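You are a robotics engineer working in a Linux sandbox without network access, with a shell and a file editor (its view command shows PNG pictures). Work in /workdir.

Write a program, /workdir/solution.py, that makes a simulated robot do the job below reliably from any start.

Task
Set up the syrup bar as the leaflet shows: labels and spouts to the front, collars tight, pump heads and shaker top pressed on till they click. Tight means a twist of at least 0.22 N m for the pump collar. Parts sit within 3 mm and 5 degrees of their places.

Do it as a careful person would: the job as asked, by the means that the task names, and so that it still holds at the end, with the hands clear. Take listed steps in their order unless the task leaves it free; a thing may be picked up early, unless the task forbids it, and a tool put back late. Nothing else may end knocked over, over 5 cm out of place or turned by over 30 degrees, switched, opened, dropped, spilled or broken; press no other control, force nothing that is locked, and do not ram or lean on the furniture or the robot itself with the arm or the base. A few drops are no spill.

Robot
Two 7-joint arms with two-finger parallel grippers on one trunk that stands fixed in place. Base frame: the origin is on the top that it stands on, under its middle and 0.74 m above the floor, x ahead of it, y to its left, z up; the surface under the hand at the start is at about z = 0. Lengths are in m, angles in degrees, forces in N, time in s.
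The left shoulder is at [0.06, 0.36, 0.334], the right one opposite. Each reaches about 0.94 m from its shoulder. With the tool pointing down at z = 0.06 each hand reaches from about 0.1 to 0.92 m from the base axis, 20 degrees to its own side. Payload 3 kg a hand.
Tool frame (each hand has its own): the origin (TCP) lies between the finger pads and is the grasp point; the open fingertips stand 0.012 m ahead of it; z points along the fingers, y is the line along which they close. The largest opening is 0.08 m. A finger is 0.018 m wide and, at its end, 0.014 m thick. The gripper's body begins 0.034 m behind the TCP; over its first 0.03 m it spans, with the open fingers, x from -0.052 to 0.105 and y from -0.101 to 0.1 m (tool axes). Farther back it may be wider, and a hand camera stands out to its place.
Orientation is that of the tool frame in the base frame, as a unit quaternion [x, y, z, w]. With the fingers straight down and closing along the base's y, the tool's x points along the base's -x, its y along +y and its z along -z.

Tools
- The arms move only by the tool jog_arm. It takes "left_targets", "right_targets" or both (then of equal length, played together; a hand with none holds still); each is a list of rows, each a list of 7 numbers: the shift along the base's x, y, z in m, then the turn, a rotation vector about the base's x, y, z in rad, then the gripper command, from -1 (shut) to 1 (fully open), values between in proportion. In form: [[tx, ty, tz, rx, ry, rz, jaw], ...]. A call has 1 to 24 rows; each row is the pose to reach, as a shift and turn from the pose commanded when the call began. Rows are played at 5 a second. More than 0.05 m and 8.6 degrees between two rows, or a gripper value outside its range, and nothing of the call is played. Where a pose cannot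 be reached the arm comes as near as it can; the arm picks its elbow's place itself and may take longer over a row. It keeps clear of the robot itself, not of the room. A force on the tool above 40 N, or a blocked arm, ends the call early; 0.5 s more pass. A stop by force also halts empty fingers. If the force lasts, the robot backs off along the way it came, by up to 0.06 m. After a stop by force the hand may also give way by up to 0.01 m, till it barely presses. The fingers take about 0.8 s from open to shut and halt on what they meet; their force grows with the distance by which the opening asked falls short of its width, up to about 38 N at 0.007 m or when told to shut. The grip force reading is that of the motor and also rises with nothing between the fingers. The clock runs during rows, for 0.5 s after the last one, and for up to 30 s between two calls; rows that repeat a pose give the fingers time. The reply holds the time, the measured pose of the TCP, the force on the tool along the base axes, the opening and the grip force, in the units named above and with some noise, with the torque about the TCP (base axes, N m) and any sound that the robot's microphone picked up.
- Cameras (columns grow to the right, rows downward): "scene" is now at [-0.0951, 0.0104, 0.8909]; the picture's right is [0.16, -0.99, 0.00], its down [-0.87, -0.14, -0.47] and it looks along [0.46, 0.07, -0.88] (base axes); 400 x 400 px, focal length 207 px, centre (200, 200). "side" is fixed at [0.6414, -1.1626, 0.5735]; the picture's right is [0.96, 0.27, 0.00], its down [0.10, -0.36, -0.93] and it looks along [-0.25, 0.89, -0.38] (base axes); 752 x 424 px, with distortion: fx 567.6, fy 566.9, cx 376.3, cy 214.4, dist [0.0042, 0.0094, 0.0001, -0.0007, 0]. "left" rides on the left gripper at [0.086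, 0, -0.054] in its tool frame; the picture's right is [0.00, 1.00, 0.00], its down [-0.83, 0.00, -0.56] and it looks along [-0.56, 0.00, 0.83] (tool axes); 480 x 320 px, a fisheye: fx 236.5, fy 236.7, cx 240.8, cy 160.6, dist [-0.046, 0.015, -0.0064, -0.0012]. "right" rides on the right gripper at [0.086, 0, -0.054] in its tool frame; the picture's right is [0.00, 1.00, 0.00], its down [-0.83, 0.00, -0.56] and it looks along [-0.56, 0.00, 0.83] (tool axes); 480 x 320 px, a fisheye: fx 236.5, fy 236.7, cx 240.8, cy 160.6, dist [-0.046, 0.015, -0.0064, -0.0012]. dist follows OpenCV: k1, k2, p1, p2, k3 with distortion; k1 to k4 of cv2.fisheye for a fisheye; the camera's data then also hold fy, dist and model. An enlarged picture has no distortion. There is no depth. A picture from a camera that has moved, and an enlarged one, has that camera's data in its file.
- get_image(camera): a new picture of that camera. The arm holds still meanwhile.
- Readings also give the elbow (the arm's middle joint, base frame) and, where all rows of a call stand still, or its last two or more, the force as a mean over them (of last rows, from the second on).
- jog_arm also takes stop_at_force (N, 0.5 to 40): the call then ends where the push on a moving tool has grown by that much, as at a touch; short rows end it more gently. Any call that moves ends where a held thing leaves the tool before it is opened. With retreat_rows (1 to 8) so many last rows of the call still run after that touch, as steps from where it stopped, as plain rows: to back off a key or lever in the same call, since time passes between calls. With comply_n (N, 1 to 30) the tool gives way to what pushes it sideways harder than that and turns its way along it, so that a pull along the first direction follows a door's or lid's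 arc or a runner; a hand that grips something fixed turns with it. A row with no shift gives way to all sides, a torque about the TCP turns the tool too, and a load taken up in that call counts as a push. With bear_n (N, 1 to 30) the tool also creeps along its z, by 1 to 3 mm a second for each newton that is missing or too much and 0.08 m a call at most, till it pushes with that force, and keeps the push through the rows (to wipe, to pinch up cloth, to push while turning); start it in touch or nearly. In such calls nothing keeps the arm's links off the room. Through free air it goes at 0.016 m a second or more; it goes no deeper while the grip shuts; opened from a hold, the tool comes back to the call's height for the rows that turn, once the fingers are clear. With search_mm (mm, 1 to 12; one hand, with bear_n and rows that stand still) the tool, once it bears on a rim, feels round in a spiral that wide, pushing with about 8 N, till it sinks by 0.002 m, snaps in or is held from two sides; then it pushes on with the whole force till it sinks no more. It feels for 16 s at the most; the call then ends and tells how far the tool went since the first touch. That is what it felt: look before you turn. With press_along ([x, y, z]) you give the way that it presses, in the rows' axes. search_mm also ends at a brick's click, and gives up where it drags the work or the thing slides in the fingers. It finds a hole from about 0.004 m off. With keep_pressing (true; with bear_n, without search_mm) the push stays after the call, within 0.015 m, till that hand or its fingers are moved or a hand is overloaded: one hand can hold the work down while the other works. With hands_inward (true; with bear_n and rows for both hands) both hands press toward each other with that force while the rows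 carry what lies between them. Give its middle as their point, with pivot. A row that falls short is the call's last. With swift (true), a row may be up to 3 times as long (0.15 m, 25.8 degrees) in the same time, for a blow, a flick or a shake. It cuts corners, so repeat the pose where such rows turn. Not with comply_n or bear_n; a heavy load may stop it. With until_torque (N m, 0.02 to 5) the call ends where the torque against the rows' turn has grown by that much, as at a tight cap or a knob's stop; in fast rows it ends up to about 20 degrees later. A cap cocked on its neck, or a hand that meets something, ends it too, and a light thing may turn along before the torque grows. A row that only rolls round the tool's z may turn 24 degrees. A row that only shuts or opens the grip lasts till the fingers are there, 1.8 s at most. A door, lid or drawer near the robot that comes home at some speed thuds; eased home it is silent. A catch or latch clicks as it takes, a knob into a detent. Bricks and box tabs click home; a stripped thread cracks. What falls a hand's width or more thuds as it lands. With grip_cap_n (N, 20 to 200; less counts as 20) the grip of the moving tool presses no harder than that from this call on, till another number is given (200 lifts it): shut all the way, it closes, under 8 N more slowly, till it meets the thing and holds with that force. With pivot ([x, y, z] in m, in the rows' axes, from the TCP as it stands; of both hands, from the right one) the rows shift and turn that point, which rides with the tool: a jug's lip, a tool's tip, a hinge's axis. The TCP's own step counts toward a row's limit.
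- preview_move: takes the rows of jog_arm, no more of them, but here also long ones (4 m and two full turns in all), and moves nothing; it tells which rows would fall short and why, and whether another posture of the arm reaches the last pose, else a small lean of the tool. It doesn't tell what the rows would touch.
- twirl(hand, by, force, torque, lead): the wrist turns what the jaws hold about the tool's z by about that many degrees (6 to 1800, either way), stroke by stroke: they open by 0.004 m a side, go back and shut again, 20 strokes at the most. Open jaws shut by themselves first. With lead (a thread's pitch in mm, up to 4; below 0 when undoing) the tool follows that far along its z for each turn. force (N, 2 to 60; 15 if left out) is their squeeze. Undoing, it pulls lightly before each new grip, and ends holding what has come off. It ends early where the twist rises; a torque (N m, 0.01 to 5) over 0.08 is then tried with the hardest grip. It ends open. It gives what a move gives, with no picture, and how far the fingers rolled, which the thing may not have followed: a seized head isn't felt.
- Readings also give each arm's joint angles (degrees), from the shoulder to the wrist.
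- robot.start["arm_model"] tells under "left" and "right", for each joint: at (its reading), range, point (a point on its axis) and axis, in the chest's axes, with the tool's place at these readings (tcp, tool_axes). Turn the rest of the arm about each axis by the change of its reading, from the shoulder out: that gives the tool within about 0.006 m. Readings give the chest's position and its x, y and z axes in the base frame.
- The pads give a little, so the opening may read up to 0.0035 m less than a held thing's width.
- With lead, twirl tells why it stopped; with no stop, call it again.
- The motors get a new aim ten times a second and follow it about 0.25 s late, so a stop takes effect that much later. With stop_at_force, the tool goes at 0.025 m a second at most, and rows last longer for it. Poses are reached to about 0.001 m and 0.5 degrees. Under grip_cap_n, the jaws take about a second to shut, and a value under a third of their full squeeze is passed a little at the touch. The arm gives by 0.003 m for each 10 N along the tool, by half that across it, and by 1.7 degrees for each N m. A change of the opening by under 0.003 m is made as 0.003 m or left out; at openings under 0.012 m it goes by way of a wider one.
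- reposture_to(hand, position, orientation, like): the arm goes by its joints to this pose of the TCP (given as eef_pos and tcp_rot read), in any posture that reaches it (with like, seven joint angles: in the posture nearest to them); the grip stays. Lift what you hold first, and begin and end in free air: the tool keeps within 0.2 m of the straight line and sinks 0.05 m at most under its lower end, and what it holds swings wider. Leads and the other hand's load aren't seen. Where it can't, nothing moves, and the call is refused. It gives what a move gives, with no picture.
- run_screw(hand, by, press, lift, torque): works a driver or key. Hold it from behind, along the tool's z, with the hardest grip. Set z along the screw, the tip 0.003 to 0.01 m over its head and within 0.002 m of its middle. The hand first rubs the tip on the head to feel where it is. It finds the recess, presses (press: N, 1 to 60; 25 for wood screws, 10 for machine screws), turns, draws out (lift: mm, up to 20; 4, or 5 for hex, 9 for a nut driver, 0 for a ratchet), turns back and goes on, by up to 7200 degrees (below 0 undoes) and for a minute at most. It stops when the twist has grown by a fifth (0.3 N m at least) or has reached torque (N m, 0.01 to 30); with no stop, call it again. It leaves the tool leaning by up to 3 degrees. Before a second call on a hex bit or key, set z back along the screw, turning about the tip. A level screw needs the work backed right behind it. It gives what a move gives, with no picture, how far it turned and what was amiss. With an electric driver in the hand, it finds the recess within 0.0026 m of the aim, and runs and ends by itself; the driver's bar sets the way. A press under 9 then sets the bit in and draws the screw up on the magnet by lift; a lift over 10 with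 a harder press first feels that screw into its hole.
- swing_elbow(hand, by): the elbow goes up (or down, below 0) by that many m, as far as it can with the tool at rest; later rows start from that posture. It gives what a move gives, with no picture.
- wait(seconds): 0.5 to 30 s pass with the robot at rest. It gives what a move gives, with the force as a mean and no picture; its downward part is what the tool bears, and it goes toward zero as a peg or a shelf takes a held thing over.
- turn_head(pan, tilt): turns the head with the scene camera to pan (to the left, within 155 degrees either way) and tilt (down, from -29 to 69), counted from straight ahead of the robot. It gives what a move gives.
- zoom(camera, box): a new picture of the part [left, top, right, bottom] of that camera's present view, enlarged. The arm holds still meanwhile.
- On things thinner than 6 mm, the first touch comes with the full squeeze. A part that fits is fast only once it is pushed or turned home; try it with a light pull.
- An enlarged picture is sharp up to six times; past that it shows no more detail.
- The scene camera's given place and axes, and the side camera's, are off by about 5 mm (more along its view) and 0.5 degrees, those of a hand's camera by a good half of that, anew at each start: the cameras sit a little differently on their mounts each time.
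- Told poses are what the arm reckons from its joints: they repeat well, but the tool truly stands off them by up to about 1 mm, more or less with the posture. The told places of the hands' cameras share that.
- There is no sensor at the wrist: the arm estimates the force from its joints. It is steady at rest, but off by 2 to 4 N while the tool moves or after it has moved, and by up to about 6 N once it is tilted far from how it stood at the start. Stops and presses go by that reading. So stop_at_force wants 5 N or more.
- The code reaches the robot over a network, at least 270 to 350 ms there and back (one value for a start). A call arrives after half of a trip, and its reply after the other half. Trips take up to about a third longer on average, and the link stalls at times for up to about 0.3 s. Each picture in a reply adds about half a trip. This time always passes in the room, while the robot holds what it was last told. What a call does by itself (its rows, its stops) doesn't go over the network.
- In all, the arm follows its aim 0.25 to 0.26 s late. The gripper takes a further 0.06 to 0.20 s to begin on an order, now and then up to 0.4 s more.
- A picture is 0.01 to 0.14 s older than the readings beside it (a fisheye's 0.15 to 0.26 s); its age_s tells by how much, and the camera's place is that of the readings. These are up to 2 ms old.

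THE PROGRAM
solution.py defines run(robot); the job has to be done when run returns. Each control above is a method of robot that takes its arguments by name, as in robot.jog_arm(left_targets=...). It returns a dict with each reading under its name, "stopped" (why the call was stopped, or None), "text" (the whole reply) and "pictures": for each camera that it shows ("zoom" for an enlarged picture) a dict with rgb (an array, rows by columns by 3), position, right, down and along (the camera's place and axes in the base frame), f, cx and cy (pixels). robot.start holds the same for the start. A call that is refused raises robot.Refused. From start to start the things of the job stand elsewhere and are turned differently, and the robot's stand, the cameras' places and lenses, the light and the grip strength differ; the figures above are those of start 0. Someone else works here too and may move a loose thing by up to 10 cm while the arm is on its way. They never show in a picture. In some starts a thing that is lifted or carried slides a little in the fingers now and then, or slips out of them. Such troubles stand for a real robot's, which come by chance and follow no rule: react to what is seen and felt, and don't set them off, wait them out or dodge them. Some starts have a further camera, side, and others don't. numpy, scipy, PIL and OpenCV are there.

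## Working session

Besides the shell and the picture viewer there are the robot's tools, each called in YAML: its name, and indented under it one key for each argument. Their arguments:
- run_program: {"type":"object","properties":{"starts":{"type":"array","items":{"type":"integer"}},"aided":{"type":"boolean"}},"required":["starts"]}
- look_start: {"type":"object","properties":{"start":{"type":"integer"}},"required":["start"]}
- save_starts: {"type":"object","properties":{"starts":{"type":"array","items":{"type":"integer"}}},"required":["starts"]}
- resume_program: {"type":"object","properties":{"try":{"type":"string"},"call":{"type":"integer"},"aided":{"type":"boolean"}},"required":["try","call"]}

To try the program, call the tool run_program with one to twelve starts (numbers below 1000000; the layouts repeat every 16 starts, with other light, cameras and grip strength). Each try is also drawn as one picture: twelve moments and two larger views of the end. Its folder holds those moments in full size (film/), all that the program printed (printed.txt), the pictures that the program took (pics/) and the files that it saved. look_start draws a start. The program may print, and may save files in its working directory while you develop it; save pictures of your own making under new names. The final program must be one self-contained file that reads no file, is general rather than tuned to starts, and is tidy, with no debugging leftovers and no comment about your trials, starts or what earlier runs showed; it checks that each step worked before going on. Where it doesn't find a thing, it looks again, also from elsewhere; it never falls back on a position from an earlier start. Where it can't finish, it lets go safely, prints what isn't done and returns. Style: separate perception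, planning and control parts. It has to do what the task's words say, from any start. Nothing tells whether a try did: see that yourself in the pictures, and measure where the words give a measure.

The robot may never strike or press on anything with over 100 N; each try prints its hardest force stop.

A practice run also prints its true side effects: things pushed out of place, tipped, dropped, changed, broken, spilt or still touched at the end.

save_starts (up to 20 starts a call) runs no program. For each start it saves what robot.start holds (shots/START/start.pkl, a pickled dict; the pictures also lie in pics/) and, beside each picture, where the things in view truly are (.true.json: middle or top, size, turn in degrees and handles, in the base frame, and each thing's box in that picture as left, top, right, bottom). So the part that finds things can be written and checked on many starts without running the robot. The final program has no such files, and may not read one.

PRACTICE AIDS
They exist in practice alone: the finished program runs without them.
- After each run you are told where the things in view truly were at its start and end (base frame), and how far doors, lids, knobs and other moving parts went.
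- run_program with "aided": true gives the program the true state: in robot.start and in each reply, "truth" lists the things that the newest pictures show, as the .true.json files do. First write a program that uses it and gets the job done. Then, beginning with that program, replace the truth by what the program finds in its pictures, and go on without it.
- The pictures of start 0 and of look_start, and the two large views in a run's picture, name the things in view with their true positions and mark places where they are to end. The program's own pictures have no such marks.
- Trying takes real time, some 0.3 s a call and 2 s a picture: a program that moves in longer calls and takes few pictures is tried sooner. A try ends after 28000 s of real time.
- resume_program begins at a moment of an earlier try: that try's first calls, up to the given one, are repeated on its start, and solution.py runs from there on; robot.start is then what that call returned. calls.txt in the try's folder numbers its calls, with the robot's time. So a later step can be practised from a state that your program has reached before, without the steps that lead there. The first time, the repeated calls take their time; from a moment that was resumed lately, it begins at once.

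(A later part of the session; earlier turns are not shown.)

run_program:
  starts: [228,229,230,231,232,233,234,235,236,237]
  aided: true

```text
start 228: the program ran to its end; ended at 1344 s after 566 calls; force stops 0; side effects: none; picture: runs/046_start228/film.png
truly, at the start (base frame, m): syrup stand middle [0.435, -0.06, 0.022], turned -92.0 degrees; drip trough middle [0.296, -0.017, 0.01], turned -93.0 degrees; cake batter syrup flask middle [0.456, 0.334, 0.068], turned 88.0 degrees; pump middle [0.469, -0.329, 0.084], turned -96.0 degrees; chocolate syrup flask middle [0.494, 0.224, 0.068], turned -153.0 degrees; pump middle [0.463, -0.381, 0.084], turned -96.0 degrees; raspberry syrup flask middle [0.5, 0.438, 0.068], turned -49.0 degrees; pump middle [0.458, -0.433, 0.084], turned -96.0 degrees; mint syrup flask middle [0.343, 0.293, 0.068], turned 107.0 degrees; pump middle [0.453, -0.484, 0.084], turned -96.0 degrees; sprinkle shaker middle [0.327, 0.408, 0.034], turned -61.0 degrees; pump collar middle [0.185, -0.288, 0.009], turned -116.0 degrees; pump head middle [0.351, -0.298, 0.011], turned 111.0 degrees; pump collar middle [0.248, -0.316, 0.009], turned -99.0 degrees; pump head middle [0.355, -0.383, 0.011], turned 33.0 degrees; pump collar middle [0.206, -0.429, 0.009], turned -69.0 degrees
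truly, at the end (base frame, m): syrup stand middle [0.435, -0.06, 0.022], turned -92.0 degrees; drip trough middle [0.403, -0.021, 0.026], turned -92.0 degrees; cake batter syrup flask middle [0.465, 0.092, 0.084], turned -93.0 degrees; pump middle [0.465, 0.091, 0.113], turned -29.0 degrees; chocolate syrup flask middle [0.462, 0.016, 0.084], turned -91.0 degrees; pump middle [0.462, 0.016, 0.113], turned -62.0 degrees; raspberry syrup flask middle [0.46, -0.06, 0.084], turned -91.0 degrees; pump middle [0.459, -0.06, 0.113], turned -61.0 degrees; mint syrup flask middle [0.458, -0.136, 0.084], turned -92.0 degrees; pump middle [0.458, -0.136, 0.113], turned -60.0 degrees; sprinkle shaker middle [0.456, -0.212, 0.05], turned -93.0 degrees; pump collar middle [0.462, 0.016, 0.147], turned -99.0 degrees; pump head middle [0.439, -0.059, 0.191], turned -92.0 degrees; pump collar middle [0.465, 0.092, 0.147], turned -83.0 degrees; pump head middle [0.437, -0.135, 0.191], turned -92.0 degrees; pump collar middle [0.46, -0.06, 0.147], turned -142.0 degrees
The syrup bar is set up.

start 229: the program ran to its end; ended at 1421 s after 587 calls; force stops 0; side effects: none; picture: runs/046_start229/film.png
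truly, at the start (base frame, m): syrup stand middle [0.38, -0.05, 0.022], turned -89.0 degrees; drip trough middle [0.508, 0.027, 0.01], turned -99.0 degrees; cake batter syrup flask middle [0.436, 0.244, 0.068], turned -175.0 degrees; pump middle [0.482, -0.354, 0.084], turned -105.0 degrees; chocolate syrup flask middle [0.506, 0.471, 0.068], turned 173.0 degrees; pump middle [0.468, -0.405, 0.084], turned -105.0 degrees; raspberry syrup flask middle [0.498, 0.348, 0.068], turned -135.0 degrees; pump middle [0.455, -0.455, 0.084], turned -105.0 degrees; mint syrup flask middle [0.208, 0.011, 0.068], turned 123.0 degrees; pump middle [0.442, -0.505, 0.084], turned -105.0 degrees; sprinkle shaker middle [0.23, 0.412, 0.034], turned -48.0 degrees; pump collar middle [0.168, -0.248, 0.009], turned 109.0 degrees; pump head middle [0.328, -0.306, 0.011], turned -11.0 degrees; pump collar middle [0.227, -0.219, 0.009], turned -91.0 degrees; pump head middle [0.349, -0.401, 0.011], turned -20.0 degrees; pump collar middle [0.232, -0.449, 0.009], turned -94.0 degrees
truly, at the end (base frame, m): syrup stand middle [0.38, -0.05, 0.022], turned -89.0 degrees; drip trough middle [0.346, -0.013, 0.026], turned -89.0 degrees; cake batter syrup flask middle [0.404, 0.103, 0.084], turned -88.0 degrees; pump middle [0.404, 0.103, 0.113], turned -58.0 degrees; chocolate syrup flask middle [0.404, 0.027, 0.084], turned -91.0 degrees; pump middle [0.404, 0.027, 0.113], turned -61.0 degrees; raspberry syrup flask middle [0.406, -0.05, 0.084], turned -90.0 degrees; pump middle [0.406, -0.05, 0.113], turned -60.0 degrees; mint syrup flask middle [0.407, -0.125, 0.084], turned -89.0 degrees; pump middle [0.407, -0.124, 0.113], turned -60.0 degrees; sprinkle shaker middle [0.408, -0.202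, 0.05], turned -47.0 degrees; pump collar middle [0.404, 0.027, 0.147], turned 65.0 degrees; pump head middle [0.385, -0.05, 0.191], turned -90.0 degrees; pump collar middle [0.404, 0.103, 0.147], turned -42.0 degrees; pump head middle [0.387, -0.124, 0.191], turned -90.0 degrees; pump collar middle [0.406, -0.05, 0.147], turned 15.0 degrees
The syrup bar is set up.

start 230: the program ran to its end; ended at 1664 s after 691 calls; force stops 0; side effects: none; picture: runs/046_start230/film.png
truly, at the start (base frame, m): syrup stand middle [0.367, -0.011, 0.022], turned -87.0 degrees; drip trough middle [0.174, -0.002, 0.01], turned 54.0 degrees; cake batter syrup flask middle [0.355, 0.255, 0.068], turned -160.0 degrees; pump middle [0.416, -0.355, 0.084], turned -62.0 degrees; chocolate syrup flask middle [0.583, 0.41, 0.068], turned -24.0 degrees; pump middle [0.441, -0.401, 0.084], turned -62.0 degrees; raspberry syrup flask middle [0.489, 0.021, 0.068], turned 53.0 degrees; pump middle [0.465, -0.447, 0.084], turned -62.0 degrees; mint syrup flask middle [0.513, 0.26, 0.068], turned -8.0 degrees; pump middle [0.49, -0.493, 0.084], turned -62.0 degrees; sprinkle shaker middle [0.346, 0.335, 0.034], turned -76.0 degrees; pump collar middle [0.136, -0.214, 0.009], turned 123.0 degrees; pump head middle [0.311, -0.269, 0.011], turned -3.0 degrees; pump collar middle [0.223, -0.34, 0.009], turned -136.0 degrees; pump head middle [0.328, -0.381, 0.011], turned -6.0 degrees; pump collar middle [0.227, -0.413, 0.009], turned -62.0 degrees
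truly, at the end (base frame, m): syrup stand middle [0.367, -0.011, 0.022], turned -87.0 degrees; drip trough middle [0.332, 0.025, 0.026], turned 93.0 degrees; cake batter syrup flask middle [0.384, 0.142, 0.084], turned -86.0 degrees; pump middle [0.384, 0.142, 0.113], turned -109.0 degrees; chocolate syrup flask middle [0.388, 0.066, 0.084], turned -88.0 degrees; pump middle [0.388, 0.066, 0.113], turned -31.0 degrees; raspberry syrup flask middle [0.393, -0.01, 0.084], turned -88.0 degrees; pump middle [0.393, -0.01, 0.113], turned -28.0 degrees; mint syrup flask middle [0.396, -0.086, 0.084], turned -88.0 degrees; pump middle [0.395, -0.087, 0.113], turned 0.0 degrees; sprinkle shaker middle [0.4, -0.162, 0.05], turned -103.0 degrees; pump collar middle [0.384, 0.142, 0.147], turned 146.0 degrees; pump head middle [0.372, -0.011, 0.191], turned -87.0 degrees; pump collar middle [0.388, 0.066, 0.147], turned -147.0 degrees; pump head middle [0.375, -0.088, 0.191], turned -87.0 degrees; pump collar middle [0.393, -0.01, 0.147], turned -101.0 degrees
The syrup bar is set up.

start 231: the program ran to its end; ended at 1355 s after 566 calls; force stops 0; side effects: none; picture: runs/046_start231/film.png
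truly, at the start (base frame, m): syrup stand middle [0.39, 0.16, 0.022], turned -90.0 degrees; drip trough middle [0.18, 0.229, 0.01], turned -89.0 degrees; cake batter syrup flask middle [0.506, 0.184, 0.068], turned -155.0 degrees; pump middle [0.43, -0.135, 0.084], turned -58.0 degrees; chocolate syrup flask middle [0.274, 0.189, 0.068], turned -130.0 degrees; pump middle [0.457, -0.179, 0.084], turned -58.0 degrees; raspberry syrup flask middle [0.332, 0.419, 0.068], turned -6.0 degrees; pump middle [0.485, -0.223, 0.084], turned -58.0 degrees; mint syrup flask middle [0.193, 0.654, 0.068], turned -87.0 degrees; pump middle [0.512, -0.267, 0.084], turned -58.0 degrees; sprinkle shaker middle [0.368, 0.597, 0.034], turned -129.0 degrees; pump collar middle [0.233, -0.081, 0.009], turned -65.0 degrees; pump head middle [0.336, -0.086, 0.011], turned 5.0 degrees; pump collar middle [0.152, -0.124, 0.009], turned -118.0 degrees; pump head middle [0.322, -0.19, 0.011], turned -19.0 degrees; pump collar middle [0.196, -0.208, 0.009], turned -69.0 degrees
truly, at the end (base frame, m): syrup stand middle [0.389, 0.16, 0.022], turned -90.0 degrees; drip trough middle [0.356, 0.198, 0.026], turned -90.0 degrees; cake batter syrup flask middle [0.415, 0.312, 0.084], turned -89.0 degrees; pump middle [0.414, 0.312, 0.113], turned -59.0 degrees; chocolate syrup flask middle [0.415, 0.237, 0.084], turned -90.0 degrees; pump middle [0.414, 0.237, 0.113], turned -60.0 degrees; raspberry syrup flask middle [0.414, 0.16, 0.084], turned -90.0 degrees; pump middle [0.414, 0.16, 0.113], turned -39.0 degrees; mint syrup flask middle [0.414, 0.084, 0.084], turned -89.0 degrees; pump middle [0.415, 0.084, 0.113], turned 32.0 degrees; sprinkle shaker middle [0.415, 0.008, 0.05], turned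 -9.0 degrees; pump collar middle [0.415, 0.312, 0.147], turned -47.0 degrees; pump head middle [0.394, 0.237, 0.191], turned -90.0 degrees; pump collar middle [0.415, 0.237, 0.147], turned 21.0 degrees; pump head middle [0.394, 0.16, 0.191], turned -90.0 degrees; pump collar middle [0.414, 0.16, 0.147], turned 8.0 degrees
The syrup bar is set up.

start 232: the program ran to its end; ended at 1397 s after 572 calls; force stops 0; side effects: none; picture: runs/046_start232/film.png
truly, at the start (base frame, m): syrup stand middle [0.414, 0.186, 0.022], turned -88.0 degrees; drip trough middle [0.205, 0.177, 0.01], turned 53.0 degrees; cake batter syrup flask middle [0.176, 0.468, 0.068], turned -122.0 degrees; pump middle [0.433, -0.099, 0.084], turned -93.0 degrees; chocolate syrup flask middle [0.357, 0.484, 0.068], turned -156.0 degrees; pump middle [0.431, -0.151, 0.084], turned -93.0 degrees; raspberry syrup flask middle [0.631, 0.452, 0.068], turned 32.0 degrees; pump middle [0.428, -0.203, 0.084], turned -93.0 degrees; mint syrup flask middle [0.528, 0.451, 0.068], turned 110.0 degrees; pump middle [0.426, -0.255, 0.084], turned -93.0 degrees; sprinkle shaker middle [0.375, 0.628, 0.034], turned -87.0 degrees; pump collar middle [0.151, -0.005, 0.009], turned -55.0 degrees; pump head middle [0.347, -0.102, 0.011], turned 13.0 degrees; pump collar middle [0.185, -0.084, 0.009], turned -36.0 degrees; pump head middle [0.345, -0.194, 0.011], turned -9.0 degrees; pump collar middle [0.137, -0.208, 0.009], turned -126.0 degrees
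truly, at the end (base frame, m): syrup stand middle [0.414, 0.186, 0.022], turned -88.0 degrees; drip trough middle [0.379, 0.223, 0.026], turned -88.0 degrees; cake batter syrup flask middle [0.434, 0.338, 0.084], turned -87.0 degrees; pump middle [0.434, 0.338, 0.113], turned -87.0 degrees; chocolate syrup flask middle [0.436, 0.262, 0.084], turned -88.0 degrees; pump middle [0.436, 0.263, 0.113], turned -59.0 degrees; raspberry syrup flask middle [0.44, 0.186, 0.084], turned -87.0 degrees; pump middle [0.44, 0.186, 0.113], turned -58.0 degrees; mint syrup flask middle [0.443, 0.111, 0.084], turned -87.0 degrees; pump middle [0.442, 0.111, 0.113], turned -57.0 degrees; sprinkle shaker middle [0.444, 0.035, 0.05], turned 95.0 degrees; pump collar middle [0.434, 0.338, 0.147], turned 53.0 degrees; pump head middle [0.419, 0.185, 0.191], turned -88.0 degrees; pump collar middle [0.436, 0.262, 0.147], turned 75.0 degrees; pump head middle [0.422, 0.111, 0.191], turned -88.0 degrees; pump collar middle [0.443, 0.111, 0.147], turned -75.0 degrees
The syrup bar is set up.

start 233: the program ran to its end; ended at 1368 s after 540 calls; force stops 0; side effects: none; picture: runs/046_start233/film.png
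truly, at the start (base frame, m): syrup stand middle [0.422, -0.047, 0.022], turned -95.0 degrees; drip trough middle [0.189, 0.004, 0.01], turned -136.0 degrees; cake batter syrup flask middle [0.187, 0.348, 0.068], turned -8.0 degrees; pump middle [0.48, -0.364, 0.084], turned -116.0 degrees; chocolate syrup flask middle [0.507, 0.201, 0.068], turned 85.0 degrees; pump middle [0.458, -0.41, 0.084], turned -116.0 degrees; raspberry syrup flask middle [0.485, 0.35, 0.068], turned 156.0 degrees; pump middle [0.435, -0.457, 0.084], turned -116.0 degrees; mint syrup flask middle [0.395, 0.287, 0.068], turned 138.0 degrees; pump middle [0.413, -0.504, 0.084], turned -116.0 degrees; sprinkle shaker middle [0.379, 0.421, 0.034], turned 52.0 degrees; pump collar middle [0.145, -0.218, 0.009], turned 96.0 degrees; pump head middle [0.333, -0.298, 0.011], turned 4.0 degrees; pump collar middle [0.192, -0.291, 0.009], turned -72.0 degrees; pump head middle [0.336, -0.402, 0.011], turned 2.0 degrees; pump collar middle [0.234, -0.404, 0.009], turned -103.0 degrees
truly, at the end (base frame, m): syrup stand middle [0.422, -0.047, 0.022], turned -95.0 degrees; drip trough middle [0.392, -0.007, 0.026], turned -95.0 degrees; cake batter syrup flask middle [0.46, 0.101, 0.084], turned -95.0 degrees; pump middle [0.46, 0.101, 0.113], turned -95.0 degrees; chocolate syrup flask middle [0.453, 0.027, 0.084], turned -94.0 degrees; pump middle [0.452, 0.027, 0.113], turned -64.0 degrees; raspberry syrup flask middle [0.448, -0.049, 0.084], turned -94.0 degrees; pump middle [0.447, -0.049, 0.113], turned -34.0 degrees; mint syrup flask middle [0.44, -0.124, 0.084], turned -95.0 degrees; pump middle [0.441, -0.124, 0.113], turned -66.0 degrees; sprinkle shaker middle [0.434, -0.201, 0.05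], turned -43.0 degrees; pump collar middle [0.46, 0.101, 0.147], turned 171.0 degrees; pump head middle [0.427, -0.047, 0.191], turned -95.0 degrees; pump collar middle [0.448, -0.049, 0.147], turned -149.0 degrees; pump head middle [0.42, -0.123, 0.191], turned -94.0 degrees; pump collar middle [0.44, -0.124, 0.147], turned -180.0 degrees
The syrup bar is set up.

start 234: the program ran to its end; ended at 1543 s after 625 calls; force stops 0; side effects: none; picture: runs/046_start234/film.png
truly, at the start (base frame, m): syrup stand middle [0.458, 0.037, 0.022], turned -92.0 degrees; drip trough middle [0.259, 0.094, 0.01], turned -105.0 degrees; cake batter syrup flask middle [0.512, 0.362, 0.068], turned 174.0 degrees; pump middle [0.532, -0.245, 0.084], turned -119.0 degrees; chocolate syrup flask middle [0.079, 0.177, 0.068], turned -5.0 degrees; pump middle [0.507, -0.29, 0.084], turned -119.0 degrees; raspberry syrup flask middle [0.231, 0.532, 0.068], turned -90.0 degrees; pump middle [0.482, -0.336, 0.084], turned -119.0 degrees; mint syrup flask middle [0.416, 0.416, 0.068], turned -146.0 degrees; pump middle [0.456, -0.381, 0.084], turned -119.0 degrees; sprinkle shaker middle [0.447, 0.499, 0.034], turned 43.0 degrees; pump collar middle [0.25, -0.192, 0.009], turned -105.0 degrees; pump head middle [0.335, -0.135, 0.011], turned -3.0 degrees; pump collar middle [0.16, -0.136, 0.009], turned -84.0 degrees; pump head middle [0.33, -0.265, 0.011], turned 8.0 degrees; pump collar middle [0.121, -0.248, 0.009], turned 109.0 degrees
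truly, at the end (base frame, m): syrup stand middle [0.458, 0.037, 0.022], turned -92.0 degrees; drip trough middle [0.425, 0.076, 0.026], turned -92.0 degrees; cake batter syrup flask middle [0.49, 0.188, 0.084], turned -91.0 degrees; pump middle [0.49, 0.188, 0.113], turned -91.0 degrees; chocolate syrup flask middle [0.487, 0.111, 0.084], turned -92.0 degrees; pump middle [0.487, 0.111, 0.113], turned -90.0 degrees; raspberry syrup flask middle [0.484, 0.036, 0.084], turned -91.0 degrees; pump middle [0.484, 0.036, 0.113], turned -91.0 degrees; mint syrup flask middle [0.481, -0.039, 0.084], turned -92.0 degrees; pump middle [0.48, -0.039, 0.113], turned -98.0 degrees; sprinkle shaker middle [0.478, -0.115, 0.05], turned 11.0 degrees; pump collar middle [0.49, 0.188, 0.147], turned -121.0 degrees; pump head middle [0.466, 0.112, 0.191], turned -92.0 degrees; pump collar middle [0.487, 0.111, 0.147], turned -10.0 degrees; pump head middle [0.463, 0.037, 0.191], turned -93.0 degrees; pump collar middle [0.481, -0.039, 0.147], turned 162.0 degrees
The syrup bar is set up.

start 235: the program ran to its end; ended at 1547 s after 647 calls; force stops 0; side effects: none; picture: runs/046_start235/film.png
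truly, at the start (base frame, m): syrup stand middle [0.397, -0.128, 0.022], turned -90.0 degrees; drip trough middle [0.213, -0.107, 0.01], turned -85.0 degrees; cake batter syrup flask middle [0.448, 0.121, 0.068], turned 172.0 degrees; pump middle [0.47, -0.422, 0.084], turned -88.0 degrees; chocolate syrup flask middle [0.498, 0.208, 0.068], turned -7.0 degrees; pump middle [0.473, -0.474, 0.084], turned -88.0 degrees; raspberry syrup flask middle [0.044, 0.152, 0.068], turned 91.0 degrees; pump middle [0.475, -0.526, 0.084], turned -88.0 degrees; mint syrup flask middle [0.122, -0.082, 0.068], turned 25.0 degrees; pump middle [0.477, -0.578, 0.084], turned -88.0 degrees; sprinkle shaker middle [0.337, 0.173, 0.034], turned -111.0 degrees; pump collar middle [0.217, -0.366, 0.009], turned -93.0 degrees; pump head middle [0.381, -0.379, 0.011], turned -10.0 degrees; pump collar middle [0.316, -0.378, 0.009], turned -162.0 degrees; pump head middle [0.328, -0.512, 0.011], turned 85.0 degrees; pump collar middle [0.226, -0.482, 0.009], turned -87.0 degrees
truly, at the end (base frame, m): syrup stand middle [0.397, -0.128, 0.022], turned -90.0 degrees; drip trough middle [0.365, -0.091, 0.026], turned 90.0 degrees; cake batter syrup flask middle [0.424, 0.024, 0.084], turned -90.0 degrees; pump middle [0.424, 0.025, 0.113], turned -62.0 degrees; chocolate syrup flask middle [0.422, -0.053, 0.084], turned -91.0 degrees; pump middle [0.422, -0.053, 0.113], turned -31.0 degrees; raspberry syrup flask middle [0.422, -0.128, 0.084], turned -90.0 degrees; pump middle [0.423, -0.127, 0.113], turned -24.0 degrees; mint syrup flask middle [0.422, -0.204, 0.084], turned -90.0 degrees; pump middle [0.422, -0.204, 0.113], turned -29.0 degrees; sprinkle shaker middle [0.423, -0.28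, 0.05], turned -171.0 degrees; pump collar middle [0.422, -0.128, 0.147], turned 165.0 degrees; pump head middle [0.401, -0.053, 0.191], turned -90.0 degrees; pump collar middle [0.424, 0.024, 0.147], turned 157.0 degrees; pump head middle [0.402, -0.127, 0.191], turned -90.0 degrees; pump collar middle [0.422, -0.204, 0.147], turned 22.0 degrees
The syrup bar is set up.

start 236: the program ran to its end; ended at 1396 s after 577 calls; force stops 0; side effects: none; picture: runs/046_start236/film.png
truly, at the start (base frame, m): syrup stand middle [0.39, -0.14, 0.022], turned -90.0 degrees; drip trough middle [0.175, -0.146, 0.01], turned 44.0 degrees; cake batter syrup flask middle [0.547, 0.181, 0.068], turned 68.0 degrees; pump middle [0.505, -0.444, 0.084], turned -95.0 degrees; chocolate syrup flask middle [0.436, 0.274, 0.068], turned -55.0 degrees; pump middle [0.501, -0.496, 0.084], turned -95.0 degrees; raspberry syrup flask middle [0.505, -0.106, 0.068], turned 75.0 degrees; pump middle [0.496, -0.548, 0.084], turned -95.0 degrees; mint syrup flask middle [0.443, 0.139, 0.068], turned 55.0 degrees; pump middle [0.492, -0.599, 0.084], turned -95.0 degrees; sprinkle shaker middle [0.275, 0.286, 0.034], turned -85.0 degrees; pump collar middle [0.274, -0.32, 0.009], turned -93.0 degrees; pump head middle [0.413, -0.393, 0.011], turned 10.0 degrees; pump collar middle [0.27, -0.397, 0.009], turned -84.0 degrees; pump head middle [0.313, -0.476, 0.011], turned -2.0 degrees; pump collar middle [0.185, -0.504, 0.009], turned -89.0 degrees
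truly, at the end (base frame, m): syrup stand middle [0.389, -0.14, 0.022], turned -90.0 degrees; drip trough middle [0.357, -0.103, 0.026], turned 90.0 degrees; cake batter syrup flask middle [0.414, 0.013, 0.084], turned -90.0 degrees; pump middle [0.414, 0.013, 0.113], turned -60.0 degrees; chocolate syrup flask middle [0.415, -0.064, 0.084], turned -91.0 degrees; pump middle [0.415, -0.064, 0.113], turned -61.0 degrees; raspberry syrup flask middle [0.416, -0.141, 0.084], turned -90.0 degrees; pump middle [0.416, -0.141, 0.113], turned -29.0 degrees; mint syrup flask middle [0.415, -0.216, 0.084], turned -89.0 degrees; pump middle [0.415, -0.216, 0.113], turned -61.0 degrees; sprinkle shaker middle [0.415, -0.292, 0.05], turned -85.0 degrees; pump collar middle [0.414, 0.013, 0.147], turned -45.0 degrees; pump head middle [0.394, -0.064, 0.191], turned -90.0 degrees; pump collar middle [0.416, -0.141, 0.147], turned 150.0 degrees; pump head middle [0.396, -0.141, 0.191], turned -90.0 degrees; pump collar middle [0.415, -0.216, 0.147], turned -12.0 degrees
The syrup bar is set up.

start 237: the program ran to its end; ended at 1631 s after 645 calls; force stops 0; side effects: none; picture: runs/046_start237/film.png
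truly, at the start (base frame, m): syrup stand middle [0.384, -0.144, 0.022], turned -90.0 degrees; drip trough middle [0.244, -0.102, 0.01], turned 84.0 degrees; cake batter syrup flask middle [0.426, 0.194, 0.068], turned -33.0 degrees; pump middle [0.438, -0.415, 0.084], turned -88.0 degrees; chocolate syrup flask middle [0.052, 0.162, 0.068], turned 31.0 degrees; pump middle [0.44, -0.467, 0.084], turned -88.0 degrees; raspberry syrup flask middle [0.519, 0.207, 0.068], turned -117.0 degrees; pump middle [0.442, -0.519, 0.084], turned -88.0 degrees; mint syrup flask middle [0.502, -0.087, 0.068], turned -129.0 degrees; pump middle [0.444, -0.571, 0.084], turned -88.0 degrees; sprinkle shaker middle [0.405, 0.3, 0.034], turned -60.0 degrees; pump collar middle [0.225, -0.385, 0.009], turned -102.0 degrees; pump head middle [0.346, -0.401, 0.011], turned -26.0 degrees; pump collar middle [0.163, -0.431, 0.009], turned -101.0 degrees; pump head middle [0.334, -0.495, 0.011], turned -4.0 degrees; pump collar middle [0.232, -0.476, 0.009], turned -113.0 degrees
truly, at the end (base frame, m): syrup stand middle [0.384, -0.144, 0.022], turned -90.0 degrees; drip trough middle [0.35, -0.106, 0.026], turned 91.0 degrees; cake batter syrup flask middle [0.409, 0.008, 0.084], turned -89.0 degrees; pump middle [0.409, 0.008, 0.113], turned -60.0 degrees; chocolate syrup flask middle [0.409, -0.068, 0.084], turned -88.0 degrees; pump middle [0.409, -0.068, 0.113], turned -30.0 degrees; raspberry syrup flask middle [0.41, -0.143, 0.084], turned -89.0 degrees; pump middle [0.41, -0.144, 0.113], turned -29.0 degrees; mint syrup flask middle [0.41, -0.22, 0.084], turned -91.0 degrees; pump middle [0.41, -0.22, 0.113], turned -32.0 degrees; sprinkle shaker middle [0.411, -0.295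, 0.05], turned -89.0 degrees; pump collar middle [0.409, 0.008, 0.147], turned -146.0 degrees; pump head middle [0.388, -0.068, 0.191], turned -88.0 degrees; pump collar middle [0.41, -0.22, 0.147], turned 39.0 degrees; pump head middle [0.389, -0.144, 0.191], turned -90.0 degrees; pump collar middle [0.409, -0.068, 0.147], turned 24.0 degrees
The syrup bar is set up.
```

```bash
cd /workdir && python3 dev/chk.py 046 && grep -h '!!' runs/046_start*/printed.txt | head -40; cp -r dev dev_bak14; ls
```

```text
228 1343s worst 1.7mm 1deg snaps 5 tight 4 thuds 0 spiral 0 | The syrup bar is set up. 
229 1420s worst 2.1mm 2deg snaps 5 tight 4 thuds 0 spiral 0 | The syrup bar is set up. 
230 1662s worst 2.0mm 1deg snaps 5 tight 4 thuds 0 spiral 0 | pump of the cake batter flask: the pump is not where it was; head of the chocolate flask: the hand did not get through; head of the mint flask: the pump head is not where it was; sprinkle shaker: the sprinkle shaker is not where it was; The syrup bar is set up. | bad fits #626 prinkle shaker 9.5 #629 prinkle shaker 8.7
231 1354s worst 1.2mm 1deg snaps 5 tight 4 thuds 0 spiral 0 | head of the cake batter flask: the pump head is not where it was; The syrup bar is set up. 
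232 1395s worst 1.3mm 1deg snaps 5 tight 4 thuds 0 spiral 0 | head of the raspberry flask: the pump head is not where it was; The syrup bar is set up. 
233 1367s worst 2.1mm 1deg snaps 5 tight 4 thuds 0 spiral 0 | cake batter flask: the hand did not get through; The syrup bar is set up. 
234 1542s worst 1.5mm 1deg snaps 5 tight 4 thuds 0 spiral 1 | The syrup bar is set up. 
235 1546s worst 1.8mm 1deg snaps 5 tight 4 thuds 0 spiral 0 | The syrup bar is set up. 
236 1394s worst 2.3mm 1deg snaps 5 tight 4 thuds 0 spiral 0 | The syrup bar is set up. 
237 1629s worst 1.8mm 2deg snaps 5 tight 4 thuds 0 spiral 0 | collar of the raspberry flask: the pump collar is not where it was; The syrup bar is set up. 
__pycache__
dev
dev_bak1
dev_bak10
dev_bak11
dev_bak12
dev_bak13
dev_bak14
dev_bak2
dev_bak3
dev_bak4
dev_bak5
dev_bak6
dev_bak7
dev_bak8
dev_bak9
pics
runs
shots
solution.py
start0
v
```

```bash
cd /workdir && cat dev/build.py && wc -l dev/p*.py
```

```text
import sys
# usage: build.py final | build.py part1 part2 ... (dev build with logger)
P='/workdir/dev/'
ALL=['p0_head','p1_shapes','p2a_fit','p2b_find','p3_plan','p3b_grasp','p4_move','p5_scout','p6_job']
args=sys.argv[1:]
if args==['final']: parts=ALL
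elif args and args[0]=='dev': parts=ALL+['devtail']+args[1:]
else: parts=args
open('/workdir/solution.py','w').write(''.join(open(P+p+'.py').read() for p in parts))
   131 dev/p0_head.py
   228 dev/p1_shapes.py
   330 dev/p2a_fit.py
   167 dev/p2b_find.py
   310 dev/p3_plan.py
   379 dev/p3b_grasp.py
   156 dev/p4_move.py
   363 dev/p5_scout.py
   438 dev/p6_job.py
  2502 total
```

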